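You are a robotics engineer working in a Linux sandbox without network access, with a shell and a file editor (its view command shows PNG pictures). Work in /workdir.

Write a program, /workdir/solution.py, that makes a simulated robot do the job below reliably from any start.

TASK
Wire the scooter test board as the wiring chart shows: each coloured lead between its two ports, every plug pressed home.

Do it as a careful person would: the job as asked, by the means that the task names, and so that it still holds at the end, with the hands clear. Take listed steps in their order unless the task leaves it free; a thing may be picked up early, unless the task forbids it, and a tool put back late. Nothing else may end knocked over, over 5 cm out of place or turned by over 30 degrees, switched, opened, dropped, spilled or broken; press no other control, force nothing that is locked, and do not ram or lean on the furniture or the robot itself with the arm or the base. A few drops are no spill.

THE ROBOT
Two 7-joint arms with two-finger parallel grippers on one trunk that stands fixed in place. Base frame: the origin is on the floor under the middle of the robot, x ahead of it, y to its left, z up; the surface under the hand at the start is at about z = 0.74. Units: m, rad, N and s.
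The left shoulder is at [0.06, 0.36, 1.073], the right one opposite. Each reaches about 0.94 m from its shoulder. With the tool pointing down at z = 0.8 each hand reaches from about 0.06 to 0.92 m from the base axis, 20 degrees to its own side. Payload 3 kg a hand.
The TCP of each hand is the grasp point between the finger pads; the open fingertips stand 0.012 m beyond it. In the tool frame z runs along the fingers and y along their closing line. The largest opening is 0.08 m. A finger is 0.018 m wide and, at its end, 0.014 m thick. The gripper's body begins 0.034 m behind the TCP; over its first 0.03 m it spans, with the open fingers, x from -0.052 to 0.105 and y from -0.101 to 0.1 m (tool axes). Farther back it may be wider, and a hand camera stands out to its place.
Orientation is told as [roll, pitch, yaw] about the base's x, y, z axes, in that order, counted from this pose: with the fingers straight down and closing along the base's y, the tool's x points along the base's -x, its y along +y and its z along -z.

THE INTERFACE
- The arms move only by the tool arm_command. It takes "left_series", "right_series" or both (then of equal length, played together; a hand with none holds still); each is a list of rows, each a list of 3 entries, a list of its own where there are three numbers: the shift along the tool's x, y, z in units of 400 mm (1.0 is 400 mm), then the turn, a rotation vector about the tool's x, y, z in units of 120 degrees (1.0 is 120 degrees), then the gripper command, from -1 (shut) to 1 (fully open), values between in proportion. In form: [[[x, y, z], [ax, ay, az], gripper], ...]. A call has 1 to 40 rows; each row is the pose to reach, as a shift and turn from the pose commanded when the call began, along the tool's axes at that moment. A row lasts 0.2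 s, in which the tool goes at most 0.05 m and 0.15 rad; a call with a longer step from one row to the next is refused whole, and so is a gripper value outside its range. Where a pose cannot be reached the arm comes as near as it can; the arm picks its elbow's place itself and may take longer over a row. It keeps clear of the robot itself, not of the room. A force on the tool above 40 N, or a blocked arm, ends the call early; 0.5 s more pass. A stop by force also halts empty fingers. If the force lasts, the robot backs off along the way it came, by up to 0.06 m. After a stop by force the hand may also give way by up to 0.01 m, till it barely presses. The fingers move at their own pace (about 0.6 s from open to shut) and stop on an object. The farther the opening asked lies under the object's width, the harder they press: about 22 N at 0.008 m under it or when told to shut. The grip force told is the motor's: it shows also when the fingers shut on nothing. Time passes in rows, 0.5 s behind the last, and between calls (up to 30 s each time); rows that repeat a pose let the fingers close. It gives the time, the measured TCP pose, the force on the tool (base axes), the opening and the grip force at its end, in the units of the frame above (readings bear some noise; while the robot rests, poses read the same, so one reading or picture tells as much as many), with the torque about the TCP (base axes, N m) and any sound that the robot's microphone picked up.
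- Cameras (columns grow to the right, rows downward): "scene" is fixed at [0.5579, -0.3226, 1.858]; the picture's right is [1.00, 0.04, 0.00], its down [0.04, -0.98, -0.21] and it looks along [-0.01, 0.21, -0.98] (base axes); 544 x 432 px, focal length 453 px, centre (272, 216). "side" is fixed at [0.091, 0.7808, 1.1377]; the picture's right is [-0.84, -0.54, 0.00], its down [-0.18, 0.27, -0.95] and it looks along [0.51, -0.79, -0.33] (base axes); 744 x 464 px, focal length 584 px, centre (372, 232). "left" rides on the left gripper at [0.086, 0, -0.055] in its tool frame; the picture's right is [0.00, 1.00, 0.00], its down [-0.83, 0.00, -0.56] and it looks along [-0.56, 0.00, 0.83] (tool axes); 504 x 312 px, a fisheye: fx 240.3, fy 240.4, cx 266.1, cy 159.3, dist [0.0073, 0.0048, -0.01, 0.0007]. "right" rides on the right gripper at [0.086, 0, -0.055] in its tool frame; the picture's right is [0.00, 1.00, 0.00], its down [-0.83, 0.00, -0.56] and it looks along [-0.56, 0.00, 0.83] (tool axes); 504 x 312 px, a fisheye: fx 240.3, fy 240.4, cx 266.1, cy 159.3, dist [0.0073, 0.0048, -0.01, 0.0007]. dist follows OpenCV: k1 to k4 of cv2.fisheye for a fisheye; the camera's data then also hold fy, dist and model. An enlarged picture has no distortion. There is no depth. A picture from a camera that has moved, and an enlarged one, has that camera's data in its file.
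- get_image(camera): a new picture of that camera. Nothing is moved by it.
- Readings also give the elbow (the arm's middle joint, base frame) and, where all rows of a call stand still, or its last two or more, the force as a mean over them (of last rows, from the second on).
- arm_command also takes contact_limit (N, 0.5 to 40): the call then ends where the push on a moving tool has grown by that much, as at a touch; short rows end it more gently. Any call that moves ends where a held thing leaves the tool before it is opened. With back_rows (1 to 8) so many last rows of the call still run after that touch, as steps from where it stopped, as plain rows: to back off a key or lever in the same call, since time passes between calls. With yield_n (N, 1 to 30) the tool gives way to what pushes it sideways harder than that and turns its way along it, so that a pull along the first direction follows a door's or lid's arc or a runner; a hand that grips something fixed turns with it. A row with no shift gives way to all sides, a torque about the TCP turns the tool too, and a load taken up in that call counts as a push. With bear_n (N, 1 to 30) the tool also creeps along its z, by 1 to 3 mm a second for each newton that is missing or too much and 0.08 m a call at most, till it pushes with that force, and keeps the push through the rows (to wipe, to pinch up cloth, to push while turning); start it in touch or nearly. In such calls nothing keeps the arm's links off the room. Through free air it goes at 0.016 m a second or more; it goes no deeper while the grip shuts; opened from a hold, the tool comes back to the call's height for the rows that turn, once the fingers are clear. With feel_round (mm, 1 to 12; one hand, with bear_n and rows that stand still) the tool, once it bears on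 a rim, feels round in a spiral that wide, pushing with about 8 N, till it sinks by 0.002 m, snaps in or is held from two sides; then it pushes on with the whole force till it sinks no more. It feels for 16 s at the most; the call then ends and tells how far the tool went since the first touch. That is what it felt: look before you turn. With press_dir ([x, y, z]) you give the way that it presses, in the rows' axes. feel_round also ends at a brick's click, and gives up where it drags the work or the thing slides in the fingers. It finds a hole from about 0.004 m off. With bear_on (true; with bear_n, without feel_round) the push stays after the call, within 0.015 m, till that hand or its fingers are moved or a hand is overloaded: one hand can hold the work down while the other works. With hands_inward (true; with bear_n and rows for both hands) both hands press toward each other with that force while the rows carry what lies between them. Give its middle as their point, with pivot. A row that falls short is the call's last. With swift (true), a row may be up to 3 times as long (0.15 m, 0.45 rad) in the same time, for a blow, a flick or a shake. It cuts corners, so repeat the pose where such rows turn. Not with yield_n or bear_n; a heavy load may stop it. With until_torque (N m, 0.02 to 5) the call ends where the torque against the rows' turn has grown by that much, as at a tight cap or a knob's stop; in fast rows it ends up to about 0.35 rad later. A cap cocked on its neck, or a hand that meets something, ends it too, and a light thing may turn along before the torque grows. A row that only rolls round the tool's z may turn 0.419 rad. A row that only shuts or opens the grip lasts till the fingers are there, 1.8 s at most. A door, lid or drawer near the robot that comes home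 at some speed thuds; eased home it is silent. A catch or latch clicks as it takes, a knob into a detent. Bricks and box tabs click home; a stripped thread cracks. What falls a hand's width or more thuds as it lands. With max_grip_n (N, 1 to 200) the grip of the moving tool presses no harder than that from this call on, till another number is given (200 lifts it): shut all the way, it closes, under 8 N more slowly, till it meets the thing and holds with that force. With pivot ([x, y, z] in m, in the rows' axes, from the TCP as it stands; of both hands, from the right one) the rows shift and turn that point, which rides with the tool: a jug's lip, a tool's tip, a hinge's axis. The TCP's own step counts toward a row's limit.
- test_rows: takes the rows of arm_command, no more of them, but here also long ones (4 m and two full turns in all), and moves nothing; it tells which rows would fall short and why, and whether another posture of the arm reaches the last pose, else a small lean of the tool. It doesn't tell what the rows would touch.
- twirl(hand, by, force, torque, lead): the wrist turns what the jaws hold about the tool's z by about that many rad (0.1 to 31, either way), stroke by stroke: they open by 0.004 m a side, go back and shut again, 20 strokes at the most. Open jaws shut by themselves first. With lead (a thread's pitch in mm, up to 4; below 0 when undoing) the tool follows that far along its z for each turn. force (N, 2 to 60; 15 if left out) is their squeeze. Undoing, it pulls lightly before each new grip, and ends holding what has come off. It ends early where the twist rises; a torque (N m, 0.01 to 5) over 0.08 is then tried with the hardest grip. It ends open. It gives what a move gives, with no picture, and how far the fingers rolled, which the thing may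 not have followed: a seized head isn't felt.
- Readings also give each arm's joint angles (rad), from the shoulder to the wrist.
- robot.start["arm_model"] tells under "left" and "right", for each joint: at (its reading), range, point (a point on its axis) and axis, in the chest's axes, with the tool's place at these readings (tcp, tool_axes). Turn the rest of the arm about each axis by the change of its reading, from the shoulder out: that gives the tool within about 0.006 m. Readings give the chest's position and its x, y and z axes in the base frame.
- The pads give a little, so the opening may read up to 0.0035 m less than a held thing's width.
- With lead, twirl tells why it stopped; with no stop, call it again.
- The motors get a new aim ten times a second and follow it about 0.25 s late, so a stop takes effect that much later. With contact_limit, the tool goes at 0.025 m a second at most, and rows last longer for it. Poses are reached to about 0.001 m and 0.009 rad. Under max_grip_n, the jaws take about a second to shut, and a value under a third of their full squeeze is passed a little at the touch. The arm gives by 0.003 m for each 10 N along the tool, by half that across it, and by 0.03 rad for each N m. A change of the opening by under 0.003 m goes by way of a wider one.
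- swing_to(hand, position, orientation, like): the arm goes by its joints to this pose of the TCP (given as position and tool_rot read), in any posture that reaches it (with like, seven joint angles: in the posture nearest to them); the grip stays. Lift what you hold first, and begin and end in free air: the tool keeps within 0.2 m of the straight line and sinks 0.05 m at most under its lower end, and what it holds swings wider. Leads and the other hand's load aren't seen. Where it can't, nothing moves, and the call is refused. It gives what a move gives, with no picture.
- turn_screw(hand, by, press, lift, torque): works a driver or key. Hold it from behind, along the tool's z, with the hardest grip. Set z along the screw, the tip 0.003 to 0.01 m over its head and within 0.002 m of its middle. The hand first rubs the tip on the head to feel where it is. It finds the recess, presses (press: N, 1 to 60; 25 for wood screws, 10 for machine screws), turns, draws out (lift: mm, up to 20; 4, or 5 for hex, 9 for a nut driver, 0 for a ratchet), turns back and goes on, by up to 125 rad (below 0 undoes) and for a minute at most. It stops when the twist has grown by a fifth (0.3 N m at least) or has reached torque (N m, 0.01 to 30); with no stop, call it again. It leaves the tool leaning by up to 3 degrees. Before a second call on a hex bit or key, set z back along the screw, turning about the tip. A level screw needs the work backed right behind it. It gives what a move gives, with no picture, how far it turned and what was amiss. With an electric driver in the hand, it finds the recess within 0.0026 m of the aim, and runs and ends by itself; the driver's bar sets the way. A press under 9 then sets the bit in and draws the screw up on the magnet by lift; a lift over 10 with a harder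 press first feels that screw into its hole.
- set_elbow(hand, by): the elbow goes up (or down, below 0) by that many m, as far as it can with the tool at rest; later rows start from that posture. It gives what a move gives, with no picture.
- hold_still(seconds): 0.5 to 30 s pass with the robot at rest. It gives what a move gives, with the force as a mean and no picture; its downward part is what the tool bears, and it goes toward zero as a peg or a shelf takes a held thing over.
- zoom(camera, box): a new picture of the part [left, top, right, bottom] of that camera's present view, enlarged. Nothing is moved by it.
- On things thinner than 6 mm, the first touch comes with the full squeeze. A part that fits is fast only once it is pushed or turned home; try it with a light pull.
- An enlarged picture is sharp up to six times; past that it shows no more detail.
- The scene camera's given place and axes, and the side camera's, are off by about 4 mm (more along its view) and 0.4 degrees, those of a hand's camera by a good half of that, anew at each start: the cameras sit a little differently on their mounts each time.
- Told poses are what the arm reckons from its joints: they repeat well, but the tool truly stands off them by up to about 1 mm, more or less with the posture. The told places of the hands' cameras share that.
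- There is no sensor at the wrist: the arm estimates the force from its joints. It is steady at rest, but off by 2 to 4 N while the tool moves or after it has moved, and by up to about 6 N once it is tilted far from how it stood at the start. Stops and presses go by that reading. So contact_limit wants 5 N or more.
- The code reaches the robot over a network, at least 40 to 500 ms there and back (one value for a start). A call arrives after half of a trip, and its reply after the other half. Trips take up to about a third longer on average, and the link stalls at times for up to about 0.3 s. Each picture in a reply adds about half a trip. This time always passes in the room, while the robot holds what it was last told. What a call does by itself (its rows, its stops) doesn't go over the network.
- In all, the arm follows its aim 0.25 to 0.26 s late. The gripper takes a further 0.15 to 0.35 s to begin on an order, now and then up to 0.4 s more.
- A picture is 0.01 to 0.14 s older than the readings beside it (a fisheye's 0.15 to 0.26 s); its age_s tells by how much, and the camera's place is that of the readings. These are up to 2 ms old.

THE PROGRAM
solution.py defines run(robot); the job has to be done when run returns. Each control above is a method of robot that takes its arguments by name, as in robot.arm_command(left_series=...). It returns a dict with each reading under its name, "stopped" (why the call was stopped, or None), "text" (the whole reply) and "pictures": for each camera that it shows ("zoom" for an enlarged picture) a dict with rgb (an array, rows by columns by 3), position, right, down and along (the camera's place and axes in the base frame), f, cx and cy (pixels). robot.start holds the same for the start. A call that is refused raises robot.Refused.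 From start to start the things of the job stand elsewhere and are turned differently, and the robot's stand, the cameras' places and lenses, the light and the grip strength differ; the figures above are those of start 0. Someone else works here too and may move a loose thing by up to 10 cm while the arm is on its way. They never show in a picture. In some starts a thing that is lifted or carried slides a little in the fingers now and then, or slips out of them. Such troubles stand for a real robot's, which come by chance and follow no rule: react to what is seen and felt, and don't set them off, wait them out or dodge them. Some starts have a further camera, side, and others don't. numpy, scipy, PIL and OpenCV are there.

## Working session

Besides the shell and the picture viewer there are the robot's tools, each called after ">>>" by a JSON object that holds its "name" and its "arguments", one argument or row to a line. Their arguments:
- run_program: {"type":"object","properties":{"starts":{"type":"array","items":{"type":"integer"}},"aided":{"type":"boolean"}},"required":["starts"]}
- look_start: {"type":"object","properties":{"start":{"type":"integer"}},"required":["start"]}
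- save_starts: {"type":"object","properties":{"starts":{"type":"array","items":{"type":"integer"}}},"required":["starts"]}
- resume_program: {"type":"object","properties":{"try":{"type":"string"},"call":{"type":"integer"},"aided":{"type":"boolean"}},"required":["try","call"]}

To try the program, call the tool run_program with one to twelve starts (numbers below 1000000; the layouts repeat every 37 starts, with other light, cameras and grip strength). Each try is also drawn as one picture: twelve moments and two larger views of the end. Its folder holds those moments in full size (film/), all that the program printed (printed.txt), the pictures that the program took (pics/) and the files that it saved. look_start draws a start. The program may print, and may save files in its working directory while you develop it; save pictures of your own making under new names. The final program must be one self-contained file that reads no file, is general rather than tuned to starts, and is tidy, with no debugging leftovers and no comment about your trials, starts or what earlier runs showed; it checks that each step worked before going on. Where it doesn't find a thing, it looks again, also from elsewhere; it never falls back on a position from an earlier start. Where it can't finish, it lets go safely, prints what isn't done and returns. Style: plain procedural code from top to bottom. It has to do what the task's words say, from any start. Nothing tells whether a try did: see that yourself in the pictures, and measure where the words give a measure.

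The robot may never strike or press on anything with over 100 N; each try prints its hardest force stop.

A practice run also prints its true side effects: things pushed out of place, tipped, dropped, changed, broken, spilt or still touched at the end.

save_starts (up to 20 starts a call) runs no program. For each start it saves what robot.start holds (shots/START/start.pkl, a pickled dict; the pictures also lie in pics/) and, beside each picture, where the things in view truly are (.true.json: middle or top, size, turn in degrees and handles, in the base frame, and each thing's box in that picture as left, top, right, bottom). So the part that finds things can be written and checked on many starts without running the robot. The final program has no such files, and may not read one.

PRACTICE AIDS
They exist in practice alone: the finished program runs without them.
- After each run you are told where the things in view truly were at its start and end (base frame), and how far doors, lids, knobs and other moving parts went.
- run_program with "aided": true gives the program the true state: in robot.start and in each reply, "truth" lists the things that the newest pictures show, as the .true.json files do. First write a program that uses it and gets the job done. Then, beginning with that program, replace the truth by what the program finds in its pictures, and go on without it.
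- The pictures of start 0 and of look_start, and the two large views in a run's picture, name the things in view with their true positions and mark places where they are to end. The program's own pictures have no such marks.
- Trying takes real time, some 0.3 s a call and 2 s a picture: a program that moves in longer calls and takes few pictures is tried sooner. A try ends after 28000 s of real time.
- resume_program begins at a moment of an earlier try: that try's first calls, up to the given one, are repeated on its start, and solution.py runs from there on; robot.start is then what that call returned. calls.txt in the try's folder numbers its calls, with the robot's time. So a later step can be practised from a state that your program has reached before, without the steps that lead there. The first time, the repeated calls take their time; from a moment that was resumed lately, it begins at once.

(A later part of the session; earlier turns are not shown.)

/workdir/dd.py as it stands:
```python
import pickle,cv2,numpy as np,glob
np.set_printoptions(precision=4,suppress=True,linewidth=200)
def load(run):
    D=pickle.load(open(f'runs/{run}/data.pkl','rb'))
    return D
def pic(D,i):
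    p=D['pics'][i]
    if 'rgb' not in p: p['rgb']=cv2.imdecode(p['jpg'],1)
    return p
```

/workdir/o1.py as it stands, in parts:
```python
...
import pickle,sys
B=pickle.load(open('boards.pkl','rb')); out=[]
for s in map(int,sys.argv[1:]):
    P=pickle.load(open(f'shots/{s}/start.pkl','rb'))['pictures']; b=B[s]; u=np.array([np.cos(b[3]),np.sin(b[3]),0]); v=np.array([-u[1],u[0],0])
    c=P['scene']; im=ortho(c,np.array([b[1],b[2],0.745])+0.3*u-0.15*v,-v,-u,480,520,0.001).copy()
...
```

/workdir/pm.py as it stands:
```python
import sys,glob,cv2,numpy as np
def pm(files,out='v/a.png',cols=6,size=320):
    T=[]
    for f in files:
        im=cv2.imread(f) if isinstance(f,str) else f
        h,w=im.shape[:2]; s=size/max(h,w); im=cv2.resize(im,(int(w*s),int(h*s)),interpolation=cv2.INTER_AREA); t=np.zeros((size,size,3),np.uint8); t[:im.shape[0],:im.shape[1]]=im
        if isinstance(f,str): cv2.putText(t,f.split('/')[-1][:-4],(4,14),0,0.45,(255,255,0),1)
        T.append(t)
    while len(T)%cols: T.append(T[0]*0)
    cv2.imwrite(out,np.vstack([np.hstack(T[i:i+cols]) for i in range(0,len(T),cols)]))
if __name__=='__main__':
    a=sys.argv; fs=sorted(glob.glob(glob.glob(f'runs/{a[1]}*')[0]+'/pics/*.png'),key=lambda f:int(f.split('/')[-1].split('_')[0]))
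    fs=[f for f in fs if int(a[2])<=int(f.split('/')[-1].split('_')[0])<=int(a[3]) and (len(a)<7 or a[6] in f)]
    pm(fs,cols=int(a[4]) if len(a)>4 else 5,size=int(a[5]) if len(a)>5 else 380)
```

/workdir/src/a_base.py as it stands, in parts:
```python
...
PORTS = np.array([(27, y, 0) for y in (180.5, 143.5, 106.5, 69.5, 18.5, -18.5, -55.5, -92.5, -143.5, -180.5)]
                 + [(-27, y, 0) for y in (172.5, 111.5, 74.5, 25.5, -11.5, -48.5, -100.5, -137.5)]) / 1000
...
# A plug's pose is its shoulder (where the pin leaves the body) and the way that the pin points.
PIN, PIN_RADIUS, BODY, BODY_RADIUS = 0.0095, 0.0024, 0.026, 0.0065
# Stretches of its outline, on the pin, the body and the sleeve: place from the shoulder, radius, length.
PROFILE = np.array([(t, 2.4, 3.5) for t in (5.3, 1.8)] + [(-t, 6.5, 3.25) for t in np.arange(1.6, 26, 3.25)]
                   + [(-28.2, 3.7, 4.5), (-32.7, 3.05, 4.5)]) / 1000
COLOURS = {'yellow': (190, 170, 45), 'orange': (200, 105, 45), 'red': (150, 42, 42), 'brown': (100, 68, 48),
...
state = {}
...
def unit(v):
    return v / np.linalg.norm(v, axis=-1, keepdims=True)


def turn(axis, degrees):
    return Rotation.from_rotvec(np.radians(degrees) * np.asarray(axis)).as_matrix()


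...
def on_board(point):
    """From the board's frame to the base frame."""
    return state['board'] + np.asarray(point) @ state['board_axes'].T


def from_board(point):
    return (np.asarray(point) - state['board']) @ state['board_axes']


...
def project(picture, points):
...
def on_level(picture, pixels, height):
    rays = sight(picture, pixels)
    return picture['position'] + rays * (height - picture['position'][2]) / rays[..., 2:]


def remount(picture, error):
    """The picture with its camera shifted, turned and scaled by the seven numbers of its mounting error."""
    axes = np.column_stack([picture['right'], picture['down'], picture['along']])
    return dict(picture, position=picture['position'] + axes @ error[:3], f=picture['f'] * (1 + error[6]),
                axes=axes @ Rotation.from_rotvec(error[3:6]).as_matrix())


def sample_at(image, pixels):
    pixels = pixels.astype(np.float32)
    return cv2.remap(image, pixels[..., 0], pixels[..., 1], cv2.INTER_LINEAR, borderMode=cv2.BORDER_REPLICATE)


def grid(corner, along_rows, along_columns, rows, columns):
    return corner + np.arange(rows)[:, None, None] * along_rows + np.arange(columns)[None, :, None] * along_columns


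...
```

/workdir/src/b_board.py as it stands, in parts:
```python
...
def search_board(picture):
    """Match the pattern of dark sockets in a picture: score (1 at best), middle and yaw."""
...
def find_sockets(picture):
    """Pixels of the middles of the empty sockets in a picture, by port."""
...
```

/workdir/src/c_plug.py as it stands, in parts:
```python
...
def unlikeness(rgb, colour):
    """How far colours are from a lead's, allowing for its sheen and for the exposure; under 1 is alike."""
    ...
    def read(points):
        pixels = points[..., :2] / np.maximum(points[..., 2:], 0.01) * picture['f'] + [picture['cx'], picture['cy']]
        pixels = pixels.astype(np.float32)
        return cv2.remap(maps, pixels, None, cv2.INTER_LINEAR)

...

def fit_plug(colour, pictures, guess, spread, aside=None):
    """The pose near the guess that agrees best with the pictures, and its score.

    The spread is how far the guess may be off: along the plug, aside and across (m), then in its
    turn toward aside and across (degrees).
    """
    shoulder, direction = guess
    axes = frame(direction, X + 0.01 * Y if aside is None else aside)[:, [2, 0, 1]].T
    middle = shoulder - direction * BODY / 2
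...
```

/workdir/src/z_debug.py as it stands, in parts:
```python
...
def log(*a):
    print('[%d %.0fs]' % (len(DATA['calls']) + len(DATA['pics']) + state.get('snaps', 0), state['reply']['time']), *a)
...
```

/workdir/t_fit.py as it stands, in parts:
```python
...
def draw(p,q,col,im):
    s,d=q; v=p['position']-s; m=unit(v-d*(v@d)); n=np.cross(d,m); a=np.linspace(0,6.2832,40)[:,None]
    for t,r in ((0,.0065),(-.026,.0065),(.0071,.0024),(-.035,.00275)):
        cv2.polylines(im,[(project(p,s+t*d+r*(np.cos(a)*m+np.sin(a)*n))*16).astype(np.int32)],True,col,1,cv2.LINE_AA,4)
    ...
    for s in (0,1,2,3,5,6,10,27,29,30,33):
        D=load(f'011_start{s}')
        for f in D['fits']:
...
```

View /workdir/v/a.png

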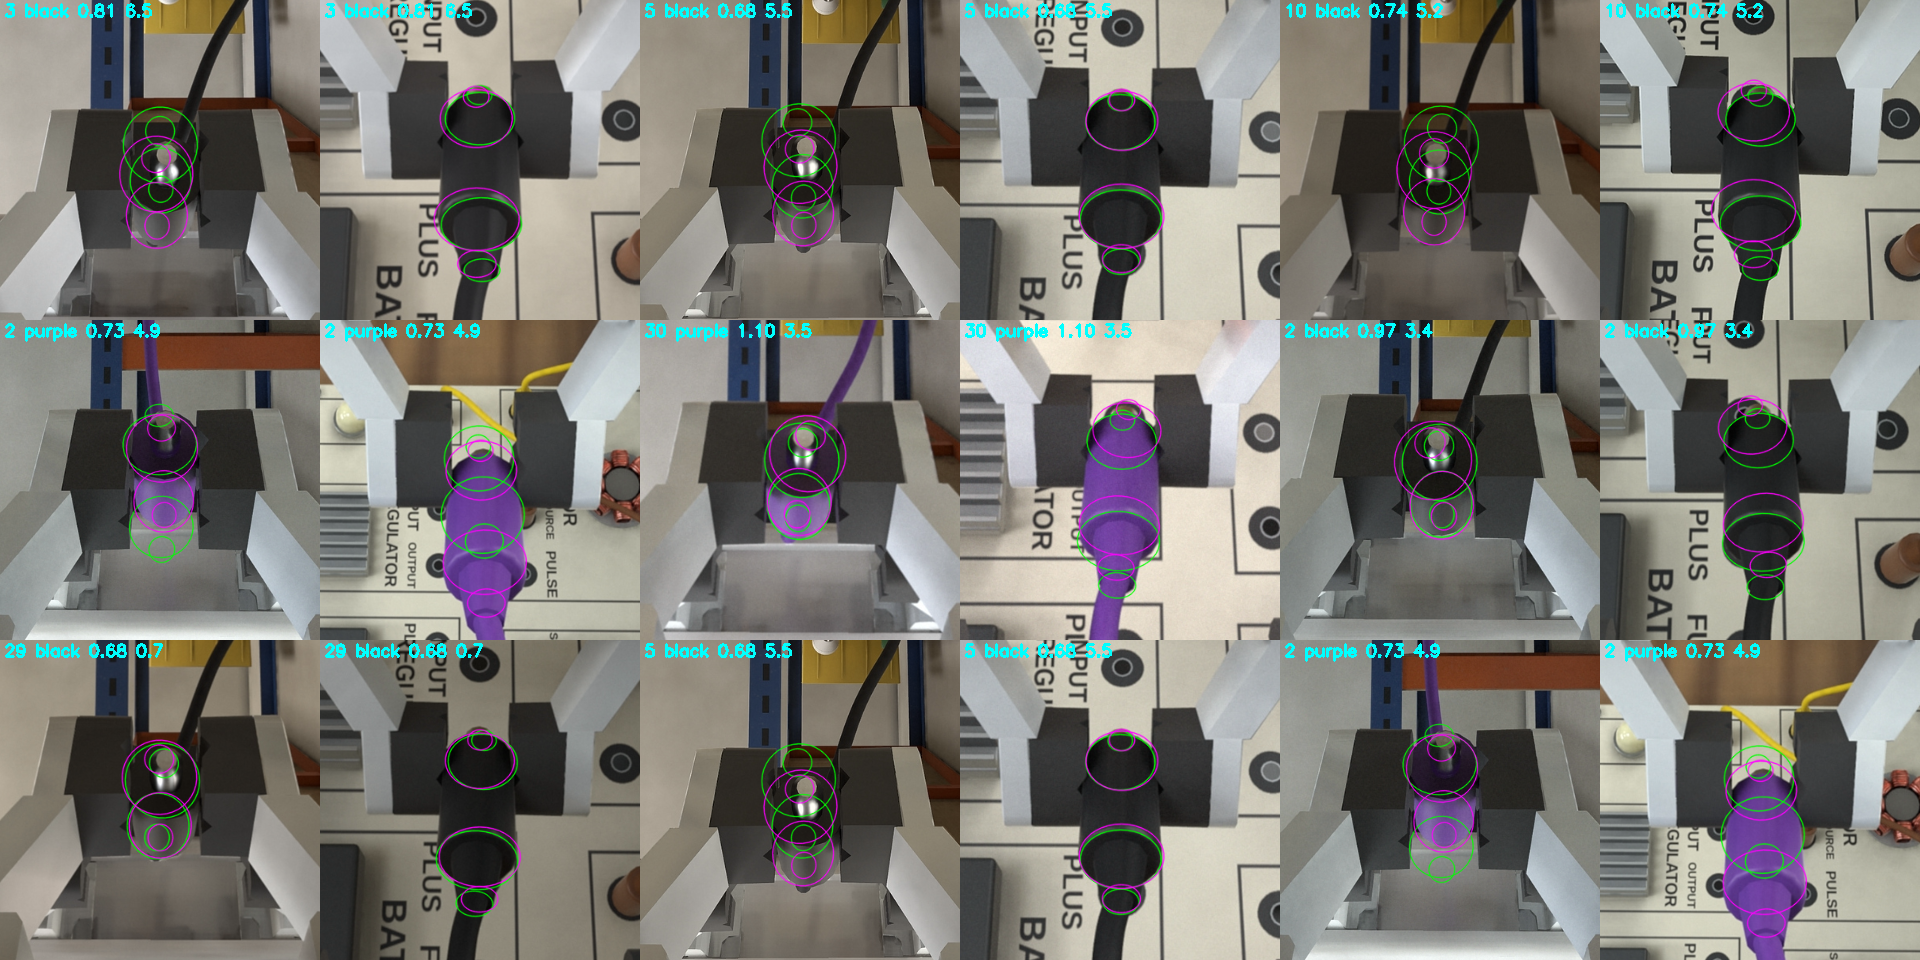

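```bash
cd /workdir && cat > t_avg.py <<'E'
from t_fit import *
acc={}
for s in (0,1,2,3,5,6,10,27,29,30,33):
    D=load(f'011_start{s}')
    for f in D['fits']:
        if 'true' not in f or f['colour'] not in('orange','purple','yellow') or f['tag'] not in('hang','along','table'): continue
        p=pic(D,f['pics'][-1]); sh,d=f['true']
        if f['tag']=='along' and np.linalg.norm(sh-f['guess'][0])>.01: continue
        v=unit(p['position']-sh); n=unit(np.cross(d,v))
        im=sample_at(p['rgb'],project(p,grid(sh+d*.015-n*.012,n*.0001,-d*.0001,240,600))).astype(np.float32)
        acc.setdefault(f['tag'],[]).append(np.dstack([im[...,::-1],255*np.exp(-.5*unlikeness(im,f['colour'])**2)])); acc.setdefault(f['tag']+'a',[]).append(np.degrees(np.arccos(v@d)))
out=[]
for t in('hang','along','table'):
    m=np.mean(acc[t],0); print(t,len(acc[t]),np.percentile(acc[t+'a'],[10,50,90]))
    im=np.hstack([m[...,:3],np.repeat(m[...,3:],3,2)]).astype(np.uint8).copy()
    for o in (0,600):
        for x in (55,150,410,500): cv2.line(im,(o+x,0),(o+x,240),(0,255,0),1)
        for y in (55,185): cv2.line(im,(o,y),(o+600,y),(0,255,0),1)
    out.append(im)
cv2.imwrite('v/a.png',np.vstack(out))
E
python3 t_avg.py
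```

```text
hang 39 [ 91.    91.99 109.67]
along 59 [ 99.76 100.68 101.31]
table 36 [84.27 89.97 95.  ]
```

View /workdir/v/a.png

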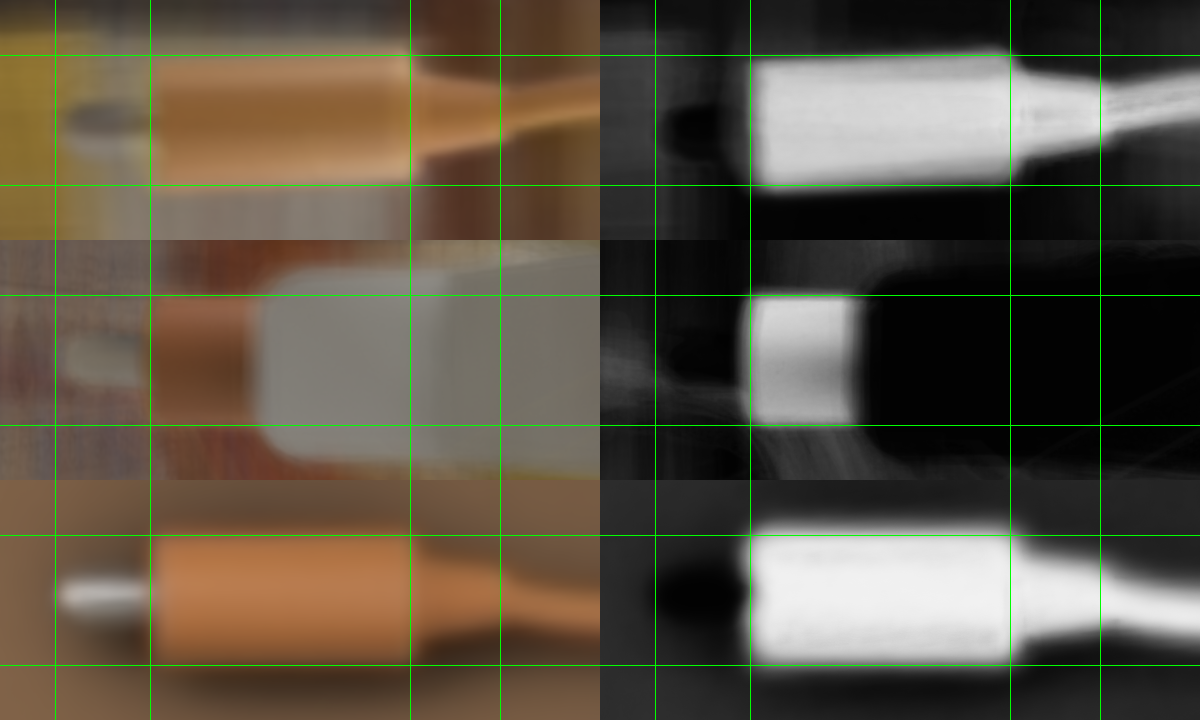

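```bash
cd /workdir && sed -i 's/+ \[(-28.2, 3.7, 4.5), (-32.7, 3.05, 4.5)\]/+ [(-28.5, 4.0, 4.5), (-33, 3.3, 4.5)]/; s/PIN, PIN_RADIUS, BODY, BODY_RADIUS = 0.0095/PIN, PIN_RADIUS, BODY, BODY_RADIUS = 0.009/' src/a_base.py && (python3 t_fit.py along; cp v/a.png v/b.png; python3 t_fit.py hang2; cp v/a.png v/c.png; python3 t_fit.py table2; cp v/a.png v/d.png; python3 t_fit.py hang3; python3 -c "
import cv2,numpy as np
cv2.imwrite('v/a.png',np.vstack([cv2.imread(f'v/{k}.png')[:h] for k,h in (('b',320),('c',640),('d',320),('a',320))]))")
```

```text
along 95 0.82s each
[[-2.18 -1.98 -2.72 -2.83 -4.61  0.47  0.19]
 [-1.95 -0.61 -1.12 -1.48 -4.01  0.55  0.5 ]
 [-0.29  0.33 -0.04  0.06 -1.99  0.67  1.04]
 [ 0.69  1.45  1.16  1.52  1.47  0.79  2.26]
 [ 2.1   1.81  4.88  2.7  14.23  0.85  6.52]]
hang2 56 0.77s each
[[ -7.79  -0.87  -4.86  -3.74 -14.65   0.36   0.2 ]
 [ -1.98  -0.57  -2.26  -1.69  -6.46   0.66   0.34]
 [ -0.37   0.66  -0.3    2.11  -1.29   1.11   1.14]
 [  0.75   2.38   1.44   3.38   0.89   1.26   6.85]
 [  1.32   9.92   2.51   4.03  14.09   1.36   9.62]]
table2 69 0.74s each
[[-2.48 -2.42 -2.01 -2.76 -3.09  0.87  0.3 ]
 [-1.73 -1.35 -1.1  -1.53 -2.45  0.92  0.42]
 [-0.26 -0.2   0.33  0.07  0.18  1.15  1.01]
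 [ 0.78  0.82  1.17  1.75  0.69  1.38  2.15]
 [ 0.9   1.26  1.61  2.28  1.11  1.48  2.61]]
hang3 52 0.41s each
[[ -2.95  -1.    -3.21  -4.63 -13.97   0.83   0.4 ]
 [ -2.54  -0.32  -2.25  -2.78  -6.71   1.02   0.72]
 [ -1.34   0.72  -0.07   2.97  -0.76   1.33   1.56]
 [  0.29   1.64   1.08   3.98   0.25   1.48   2.86]
 [  1.28   1.78   1.71   4.06   2.99   1.5    4.03]]
```

View /workdir/v/a.png

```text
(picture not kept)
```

```bash
cd /workdir
cat > t_h.py <<'E'
from t_fit import *
D=load('011_start0'); state.update(D['state']); A=state['board_axes']
P=[pic(D,i) for i in range(10)]+[pic(D,11),pic(D,32)]
print([np.round(from_board(p['position']),2).tolist() for p in P])
C=[];H=np.arange(-24,46,2)
for h in H:
    G=grid(on_board([.15,.23,h/1000]),-A[:,0]*.001,-A[:,1]*.001,300,460); V=[];M=[]
    for p in P:
        px=project(p,G); v=np.log(sample_at(p['rgb'],px).astype(np.float32).mean(2)+10); v-=cv2.GaussianBlur(v,(0,0),4); V.append(v); M.append((px.min(2)>2)&(px[...,0]<502)&(px[...,1]<370))
    V=np.array(V);M=np.array(M); W=np.where(M,V,np.nan); med=np.nanmedian(W,0); c=np.nansum(np.minimum(np.abs(W-med),.15),0)/np.maximum(M.sum(0)-1,.01)+(M.sum(0)<2)
    C.append(cv2.GaussianBlur(np.nan_to_num(c).astype(np.float32),(0,0),3))
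    if h==0: top=sample_at(P[0]['rgb'],project(P[0],G))[...,::-1]
Hm=H[np.argmin(C,0)]; im=cv2.resize(np.hstack([top,cv2.applyColorMap(((Hm+24)*3.6).astype(np.uint8),cv2.COLORMAP_TURBO)]),None,fx=2,fy=2)
for r in (50,65,80,220,235,250):
    for c in range(40,430,20): cv2.putText(im,str(Hm[r,c]),(920+2*c-10,2*r+5),0,.45,(0,0,0),1)
cv2.imwrite('v/b.png',im)
B=pickle.load(open('boards.pkl','rb')); T=[]
for s in range(37):
    c=remount(pickle.load(open(f'shots/{s}/start.pkl','rb'))['pictures']['scene'],np.zeros(7)); b=B[s]; u=np.array([np.cos(b[3]),np.sin(b[3]),0]); v=np.array([-u[1],u[0],0])
    im=sample_at(c['rgb'],project(c,grid(np.array([b[1],b[2],.743])+.3*u-.25*v,-u*.001,-v*.001,520,400)))
    m=unlikeness(im,'blue')<1.3; m[:,250:]=0; r,k=np.nonzero(m); T.append((np.percentile(k,90) if len(k)>200 else 0,s,im))
T.sort(key=lambda t:-t[0]); print([(s,int(250+k)) for k,s,_ in T])
out=[]
for k,s,im in T[:4]:
    im=im[...,::-1].copy()
    for y in (150,200,250,300,350): cv2.line(im,(y,0),(y,520),(255,255,0),1) if y in(250,300) else 0
    cv2.putText(im,str(s),(20,30),0,1,(255,255,0),2); out.append(im)
o=np.hstack(out); b=cv2.imread('v/b.png'); cv2.imwrite('v/a.png',np.vstack([b,np.pad(o,((0,0),(0,b.shape[1]-o.shape[1]),(0,0)))]))
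E
python3 t_h.py 2>&1 | grep -v -i warn
```

```text
  V=np.array(V);M=np.array(M); W=np.where(M,V,np.nan); med=np.nanmedian(W,0); c=np.nansum(np.minimum(np.abs(W-med),.15),0)/np.maximum(M.sum(0)-1,.01)+(M.sum(0)<2)
[[-0.02, -0.0, 0.27], [-0.04, 0.14, 0.21], [-0.07, 0.08, 0.14], [-0.03, -0.04, 0.23], [-0.07, 0.02, 0.1], [-0.02, -0.0, 0.27], [-0.04, -0.14, 0.21], [-0.08, -0.08, 0.14], [-0.03, 0.03, 0.23], [-0.07, -0.02, 0.1], [-0.1, 0.35, 0.28], [-0.11, -0.35, 0.28]]
[(35, 486), (8, 460), (4, 457), (20, 456), (21, 447), (6, 443), (27, 443), (1, 437), (11, 436), (36, 432), (19, 428), (16, 428), (10, 427), (26, 427), (30, 424), (32, 424), (2, 420), (13, 419), (34, 415), (31, 406), (0, 404), (3, 404), (14, 398), (17, 391), (28, 391), (12, 384), (22, 382), (18, 361), (5, 250), (7, 250), (9, 250), (15, 250), (23, 250), (24, 250), (25, 250), (29, 250), (33, 250)]
```

View /workdir/v/a.png

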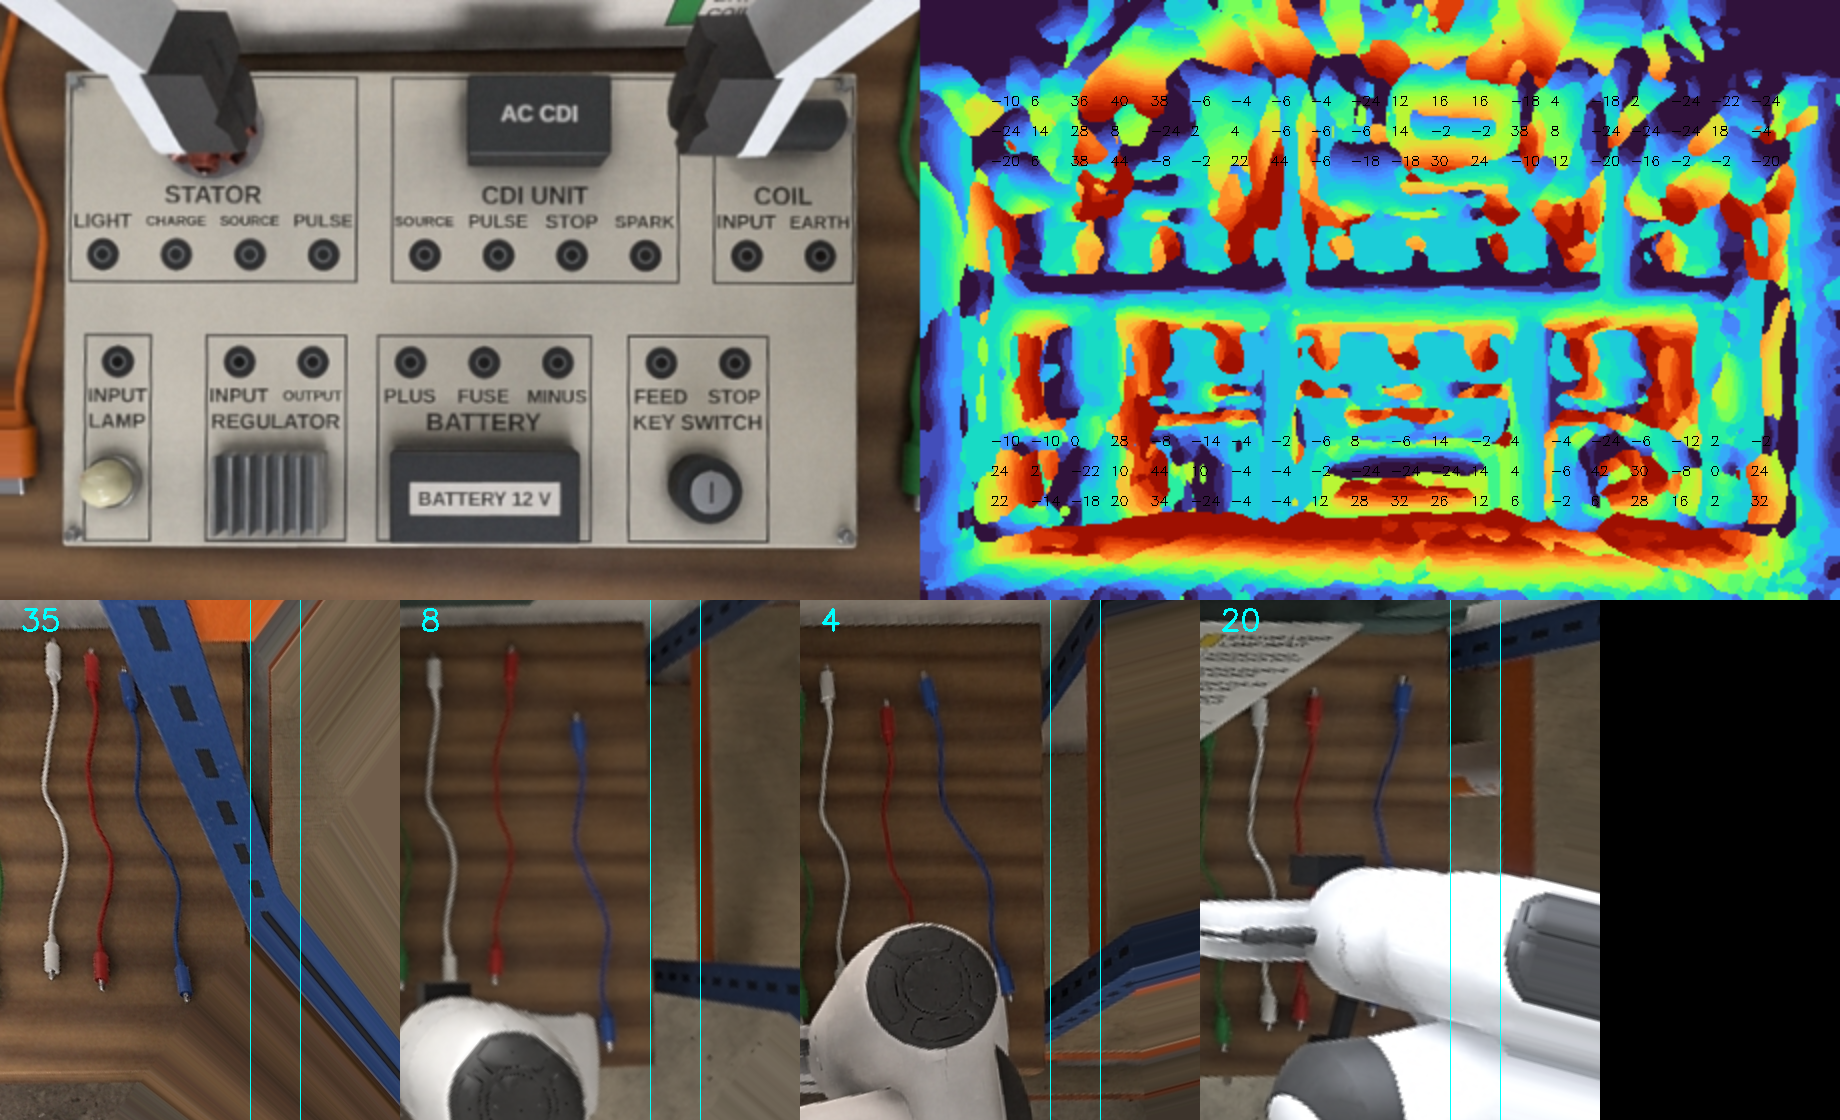

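```bash
cd /workdir && python3 -c "
from dd import *
import re,collections
C=collections.Counter()
for s in (0,1,2,3,5,6,10,27,29,30,33):
    D=load(f'011_start{s}')
    for i,c in enumerate(D['calls']):
        if c['stopped']: C[re.sub(r'[-\d.]+','#',c['stopped'])[:150]]+=1
        if c.get('heard'): C['heard '+str(c['heard'])]+=1
        if c['stopped'] and ('left the' in c['stopped'] or 'held' in c['stopped']): print(s,i,c['time'],c['stopped'][:200])
for k,v in C.most_common(): print(v,k)
"; grep -h MISHAP runs/011_start*/printed.txt | grep -v 'no plug in truth' | cut -c1-130 | sed 's/\[[0-9 s]*\]//' | sed 's/[0-9.]\+/#/g' | sort | uniq -c | sort -rn | head -20; for s in 29 30; do grep -v 'stops so far' runs/011_start$s/printed.txt | grep -E 'MISHAP|step|insert' | grep -v truth | cut -c1-150 | head -42 | tail -32| grep -B2 -A2 MISHAP; echo; done
```

```text
95 heard snap
21 stopped in row # (left hand): the force on the tool passed its limit at # N (the readings are from after the stop); the commanded pose is now the meas
14 stopped in row # (right hand): the force on the tool changed by as much as was asked; the commanded pose now lies on the row's line, as far along as t
11 stopped in row # (left hand): the force on the tool changed by as much as was asked; the commanded pose now lies on the row's line, as far along as th
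4 stopped in row # (right hand): the force on the tool passed its limit at # N (the readings are from after the stop); the commanded pose is now the mea
4 stopped in row # (right hand): the arm was blocked; the commanded pose is now the measured one
2 stopped in row # (left hand): the arm was blocked (arm near the robot's body); the commanded pose is now the measured one
1 stopped in row # (right hand): the force on the tool passed its limit at # N (the readings are from after the stop) (hand on the other arm); the comma
1 heard pop, thud
     11  MISHAP brown a move was stopped: stopped in row # (left hand): the force on the tool passed its limit at # N (the readin
      4  MISHAP black a move was stopped: stopped in row # (left hand): the force on the tool passed its limit at # N (the read
      3  MISHAP yellow the right hand closed to # m, which is not a cross hold
      3  MISHAP orange a move was stopped: stopped in row # (left hand): the force on the tool passed its limit at # N (the rea
      2  MISHAP yellow a move was stopped: stopped in row # (right hand): the arm was blocked; the commanded pose is now the mea
      2  MISHAP purple a move was stopped: stopped in row # (left hand): the arm was blocked (arm near the robot's body); the co
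      1  MISHAP yellow a move was stopped: stopped in row # (right hand): the force on the tool passed its limit at # N (the re
      1  MISHAP purple a move was stopped: stopped in row # (right hand): the arm was blocked; the commanded pose is now the mea
      1  MISHAP purple a move was stopped: stopped in row # (left hand): the force on the tool passed its limit at # N (the rea
      1  MISHAP orange a move was stopped: stopped in row # (right hand): the force on the tool passed its limit at # N (the re
      1  MISHAP brown the right hand closed to # m, which is not a cross hold
      1  MISHAP black a move was stopped: stopped in row # (right hand): the arm was blocked; the commanded pose is now the meas
[218 312s] step yellow {'left': None, 'right': None} [0, 10]
[225 322s] step yellow {'left': 'cross', 'right': None} [0, 10]
[232 334s] MISHAP yellow the right hand closed to 0.0000 m, which is not a cross hold
[235 337s] step yellow {'left': 'cross', 'right': None} [0, 10]
[246 353s] step yellow {'left': None, 'right': 'cross'} [0, 10]

[97 177s] step blue {'left': None, 'right': None} [3, 5]
[106 189s] step orange {'left': None, 'right': None} [7, 8]
[111 197s] MISHAP orange a move was stopped: stopped in row 4 (left hand): the force on the tool passed its limit at 40 N (the readings are from after
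[116 204s] step orange {'left': None, 'right': None} [7, 8]
[121 212s] MISHAP orange a move was stopped: stopped in row 4 (left hand): the force on the tool passed its limit at 40 N (the readings are from after
[126 219s] step orange {'left': None, 'right': None} [7, 8]
[131 226s] MISHAP orange a move was stopped: stopped in row 4 (left hand): the force on the tool passed its limit at 55 N (the readings are from after
[138 237s] step white {'left': None, 'right': None} [1, 11]
[145 247s] step white {'left': None, 'right': None} [1, 11]
--
[161 268s] step yellow {'left': None, 'right': None} [0, 10]
[168 281s] step yellow {'left': 'cross', 'right': None} [0, 10]
[176 296s] MISHAP yellow the right hand closed to 0.0000 m, which is not a cross hold
[179 300s] step yellow {'left': 'cross', 'right': None} [0, 10]
[191 320s] step yellow {'left': None, 'right': 'cross'} [0, 10]
```

```bash
cd /workdir && cat > t_h2.py <<'E'
from t_fit import *
D=load('011_start0'); state.update(D['state']); A=state['board_axes']
out=[]
for name,c,ids in (('lamp',(-.088,.174),(0,11,1,3)),('key',(-.09,-.119),(0,32,6,8)),('reg',(-.09,.093),(0,11,1,3)),('bat',(-.09,-.01),(0,1,6,8)),('coil',(.09,-.16),(0,32,6,10))):
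    row=[]
    for i in ids:
        p=pic(D,i); o=on_board([*c,0]); v=unit(p['position']-o); side=unit(np.cross(Z,v)); 
        im=sample_at(p['rgb'],project(p,grid(o+Z*.05+side*-.03,-Z*.00025,side*.00025,280,240)))[...,::-1].copy() if 0 else None
        px=project(p,o+Z*.01); r=.035*p['f']/np.linalg.norm(o-p['position']); M=np.array([[110/r,0,110-px[0]*110/r],[0,110/r,110-px[1]*110/r]])
        im=cv2.warpAffine(p['rgb'][...,::-1].copy(),M,(220,220))
        for h in (0,.01,.02,.03): cv2.circle(im,tuple((M@np.r_[project(p,o+Z*h),1]).astype(int)),2,(0,0,255) if h in(0,.02) else (255,255,0),-1)
        row.append(im)
    out+=row
pm(out,cols=8,size=220)
E
python3 t_h2.py
```

```text
(no output)
```

View /workdir/v/a.png

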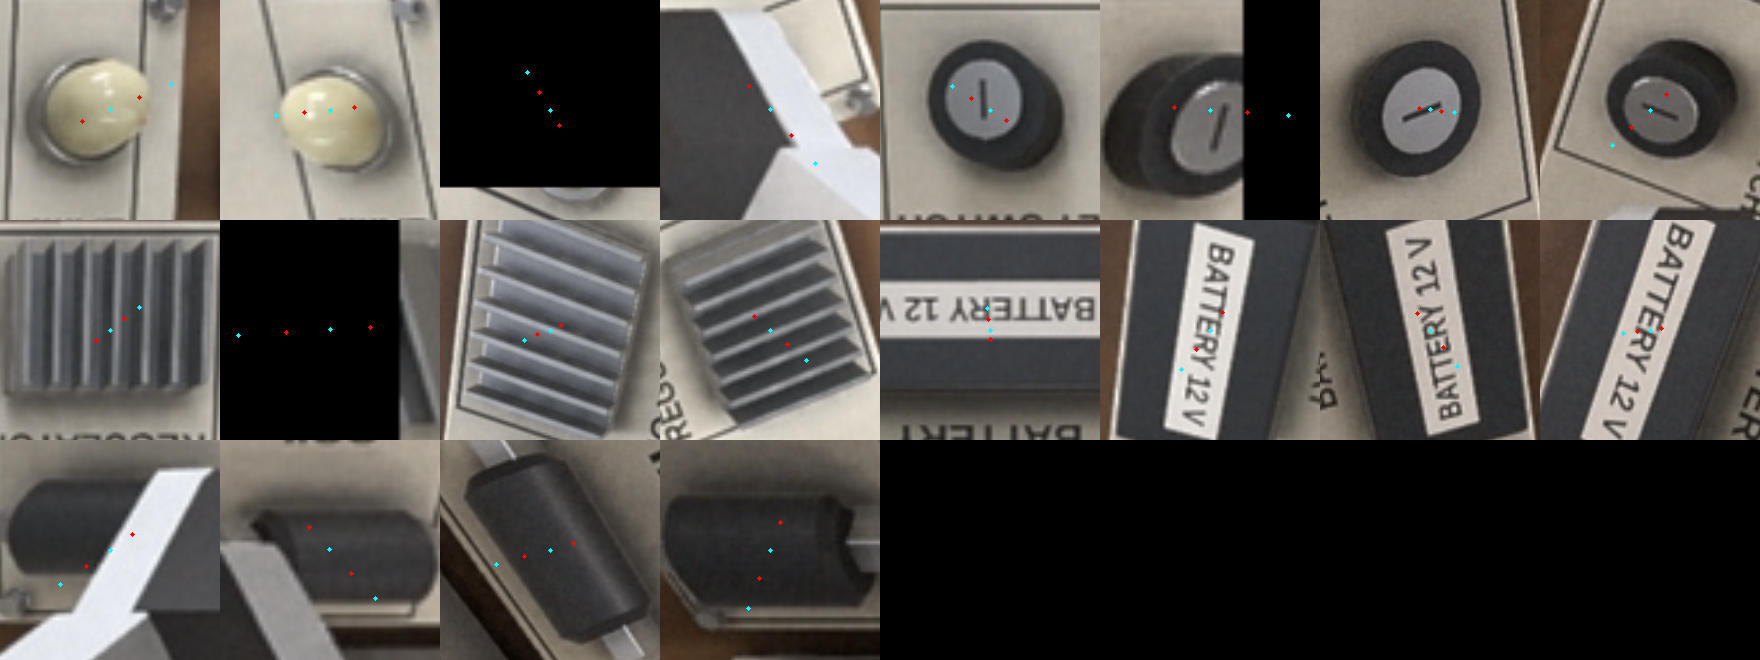

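```bash
cd /workdir && python3 -c "
from dd import *
np.set_printoptions(precision=2)
for s in (0,1,2,3,5,6,10,27,29,30,33):
    D=load(f'011_start{s}'); C=D['calls']
    for i,c in enumerate(C):
        if c['stopped'] and 'other arm' in c['stopped'] or 'pop' in str(c.get('heard')):
            print(s,D['state']['board'],c['stopped'],c.get('heard'))
            for k in C[i-3:i+1]: print('  %.0f'%k['time'],*[(np.array(k[h+'_position']),np.array(k[h+'_tool_rot']),round(k[h+'_width'],3)) for h in ('left','right')],np.array(k['right_joint angles']),np.array(k['left_joint angles']))
" | sed 's/array//g'; grep -v 'stops so far' runs/011_start21/printed.txt | cut -c1-330 | head -12; python3 pm.py 011_start21 0 30 6 300 zoom
```

```text
1 [ 0.57 -0.07  0.76] stopped in row 17 (right hand): the force on the tool passed its limit at 51 N (the readings are from after the stop) (hand on the other arm); the commanded pose is now the measured one None
  131 (([0.52, 0.18, 1.06]), ([ 0.  , -0.24,  0.05]), 0.0) (([ 0.38, -0.34,  1.1 ]), ([ 0.  ,  0.  , -0.01]), 0.08) [ 0.06 -0.77  0.    2.68  0.    1.24  0.07] [ 1.43 -0.44 -0.98  2.39 -0.64  0.88  0.89]
  135 (([0.57, 0.  , 1.12]), ([ 0.  , -0.84, -1.57]), 0.0) (([ 0.56, -0.17,  1.26]), ([ 0.  ,  0.96, -1.57]), 0.04) [ 0.06 -0.18  0.    1.97  0.98  1.39  1.42] [ 2.23 -1.08 -1.46  2.09 -0.62  0.68 -0.66]
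  137 (([0.57, 0.  , 1.12]), ([ 0.  , -0.84, -1.57]), 0.0) (([ 0.57, -0.06,  1.15]), ([-0.  ,  0.97, -1.57]), 0.04) [ 0.18 -0.04  0.15  2.1   1.13  1.06  1.31] [ 2.23 -1.08 -1.46  2.09 -0.62  0.68 -0.65]
  142 (([0.57, 0.01, 1.11]), ([ 0.06, -0.89, -1.56]), 0.0) (([ 0.58, -0.01,  1.08]), ([ 0.31,  0.4 , -0.85]), 0.04) [0.27 0.12 0.24 1.99 0.55 0.87 1.1 ] [ 2.19 -1.09 -1.48  2.16 -0.66  0.56 -0.64]
29 [0.67 0.03 0.76] None pop, thud
  334 (([0.66, 0.02, 1.24]), ([-0.  ,  0.96,  1.56]), 0.012) (([0.72, 0.03, 0.92]), ([-2.49, -1.26, -2.2 ]), 0.0) [ 0.44  1.04 -0.23  1.39  2.07  1.71 -2.58] [0.31 0.22 0.01 1.56 0.99 1.19 1.57]
  336 (([0.66, 0.02, 1.24]), ([-0.  ,  0.96,  1.56]), 0.012) (([0.72, 0.03, 0.92]), ([-2.49, -1.26, -2.2 ]), 0.024) [ 0.44  1.04 -0.23  1.39  2.07  1.71 -2.58] [0.31 0.22 0.01 1.56 0.99 1.19 1.57]
  337 (([0.66, 0.02, 1.24]), ([-0.  ,  0.96,  1.56]), 0.012) (([ 0.72, -0.05,  0.9 ]), ([-2.49, -1.27, -2.2 ]), 0.024) [ 0.36  1.05 -0.28  1.44  2.02  1.83 -2.61] [0.31 0.23 0.01 1.56 0.99 1.19 1.57]
  340 (([0.66, 0.02, 1.24]), ([-0.  ,  0.96,  1.57]), 0.012) (([ 0.66, -0.11,  1.03]), ([-0.  , -0.87,  1.57]), 0.05) [ 0.81  0.39 -0.69  1.87  1.25  1.21 -2.04] [0.31 0.23 0.01 1.56 0.99 1.19 1.57]
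[12 20s]     stopped in row 6 (left hand): the force on the tool changed by as much as was asked; the commanded pose now lies on the row's line, as far along as the tool got [] ('left', [0.6389, 0.1182, 0.776], [0.0, -0.4, 0.5], 0.0041, [0.304, 0.695, 0.093, 1.887, -0.112, 0.569, 0.471])
[12 20s] felt left 0.764 [0.0, -0.4, 0.5]
[15 28s]     None ['right hand out of reach, approached as far as the arm can: row 12 (row 12: the arm is stretched; short by 0.018 m and 0.017 rad)'] ('left', [0.4384, 0.3396, 1.1], [-0.4, 0.4, 1.6], 0.0799, [0.082, -0.546, -0.023, 2.531, -0.019, 1.157, 0.072]) ('right', [0.6487, 0.0386, 0.9537], [-2.0, -0.7, -2.6], 0.0799, [0.
[26 46s]     stopped in row 7 (right hand): the force on the tool changed by as much as was asked; the commanded pose now lies on the row's line, as far along as the tool got [] ('right', [0.6367, 0.0176, 0.7764], [-1.5, -2.2, 0.5], 0.0049, [0.545, 0.84, 0.04, 1.597, -0.051, 0.709, 0.609])
[26 46s] felt right 0.7644 [-1.5, -2.2, 0.5]
[29 51s] real time 71.80876564979553
Traceback (most recent call last):
  File "solution.py", line 584, in run
```

View /workdir/v/a.png

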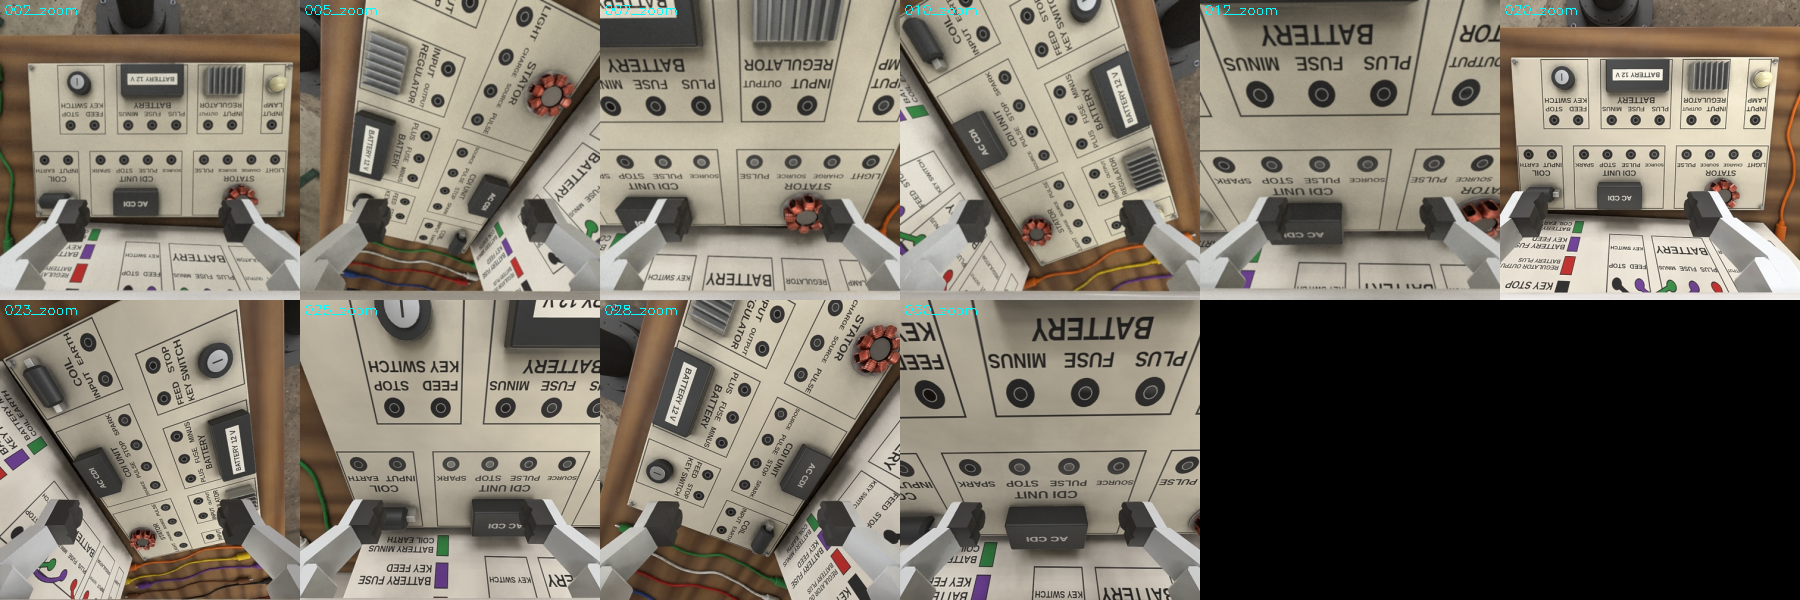

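```bash
cd /workdir && python3 -c "
from dd import *
np.set_printoptions(precision=3)
D=load('011_start1'); C=D['calls']
for c in C:
    if 120<c['time']<136: print(c['time'],c['left_position'],c['left_width'],c['left_grip_force'],c['left_force'],c['stopped'],c.get('heard'))
print([(f['tag'],f['colour'],f.get('true')) for f in D['fits'][9:18] if f['tag'] in('table2','cross')])
"; cat > t_s.py <<'E'
from t_fit import *
import util,glob
exec(open('src/b_board.py').read())
S=pickle.load(open('shots/21/start.pkl','rb'))
for k,p in S['pictures'].items(): print(k,search_board(remount(p,np.zeros(7))))
sc,m,y=max((search_board(remount(p,np.zeros(7))) for p in S['pictures'].values()),key=lambda f:f[0]); state['board'],state['board_axes']=m,turn(Z,y)
for f in sorted(glob.glob('runs/011_start21/pics/*zoom.png')):
    p=remount(util.load(f),np.zeros(7)); r=find_sockets(p); print(len(r),[np.round(1000*(on_level(p,v,.764)-on_board(PORTS[k])))[:2].tolist() for k,v in r.items()][:4])
E
python3 t_s.py
```

```text
120.9 [0.3744, 0.34, 1.0998] 0.0282 0.1 [0.5, -1.0, 0.2] None None
123.4 [0.5378, 0.2783, 0.9712] 0.0795 0.0 [-2.7, -1.1, 0.7] None None
125.8 [0.4394, 0.1567, 0.8156] 0.0277 0.0 [0.8, -1.6, 0.1] None None
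127.6 [0.4388, 0.1554, 0.754] 0.0278 0.3 [-1.3, -1.5, 3.2] None None
128.8 [0.4389, 0.1565, 0.7541] 0.0114 44.9 [-0.1, -1.2, 1.1] stopped in row 1 (left hand): the force on the tool passed its limit at 40 N (the readings are from after the stop); the commanded pose is now the measured one None
131.4 [0.5228, 0.1789, 1.0649] 0.0 33.1 [0.4, -1.9, 0.8] None None
135.4 [0.5653, 0.0003, 1.1239] 0.0 33.2 [-0.9, 0.3, 2.0] None None
[('table2', 'orange', (array([0.441, 0.156, 0.746]), array([-0.999, -0.048,  0.   ]))), ('cross', 'orange', (array([0.441, 0.156, 0.746]), array([-0.999, -0.048,  0.   ]))), ('table2', 'orange', (array([0.441, 0.156, 0.746]), array([-0.999, -0.048,  0.   ]))), ('cross', 'orange', (array([ 0.566, -0.006,  1.119]), array([ 0.   ,  0.817, -0.577])))]
scene (np.float32(1.0), array([0.638, 0.068, 0.764]), np.float64(-1.0))
right (np.float32(1.0), array([0.622, 0.078, 0.764]), np.float64(-0.5))
left (np.float32(0.97579044), array([0.624, 0.084, 0.764]), np.float64(-0.5))
side (np.float32(1.0), array([0.632, 0.08 , 0.764]), np.float64(-0.5))
0 []
5 [[-7.0, 14.0], [-8.0, 14.0], [-9.0, 13.0], [-10.0, 13.0]]
0 []
0 []
0 []
4 [[-10.0, 12.0], [-11.0, 12.0], [-11.0, 11.0], [-12.0, 11.0]]
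7 [[-9.0, 11.0], [-10.0, 11.0], [-11.0, 11.0], [-12.0, 11.0]]
4 [[-10.0, 11.0], [-10.0, 12.0], [-11.0, 11.0], [-12.0, 11.0]]
0 []
1 [[-12.0, 10.0]]
```

```bash
cd /workdir && cat > t_c.py <<'E'
from t_fit import *
out=[]
for s in (0,3,29,33):
    D=load(f'011_start{s}'); state.update(D['state']); A=state['board_axes']; p=pic(D,10)
    up=A@unit(np.array([.084,0,.295]))
    im=sample_at(p['rgb'],project(p,grid(on_board([.138,.22,-.024])+up*.31,-up*.0005,-A[:,1]*.0005,620,920)))[...,::-1].copy()
    out.append(im)
cv2.imwrite('v/a.png',np.vstack([np.hstack(out[:2]),np.hstack(out[2:])]))
E
python3 t_c.py
```

```text
(no output)
```

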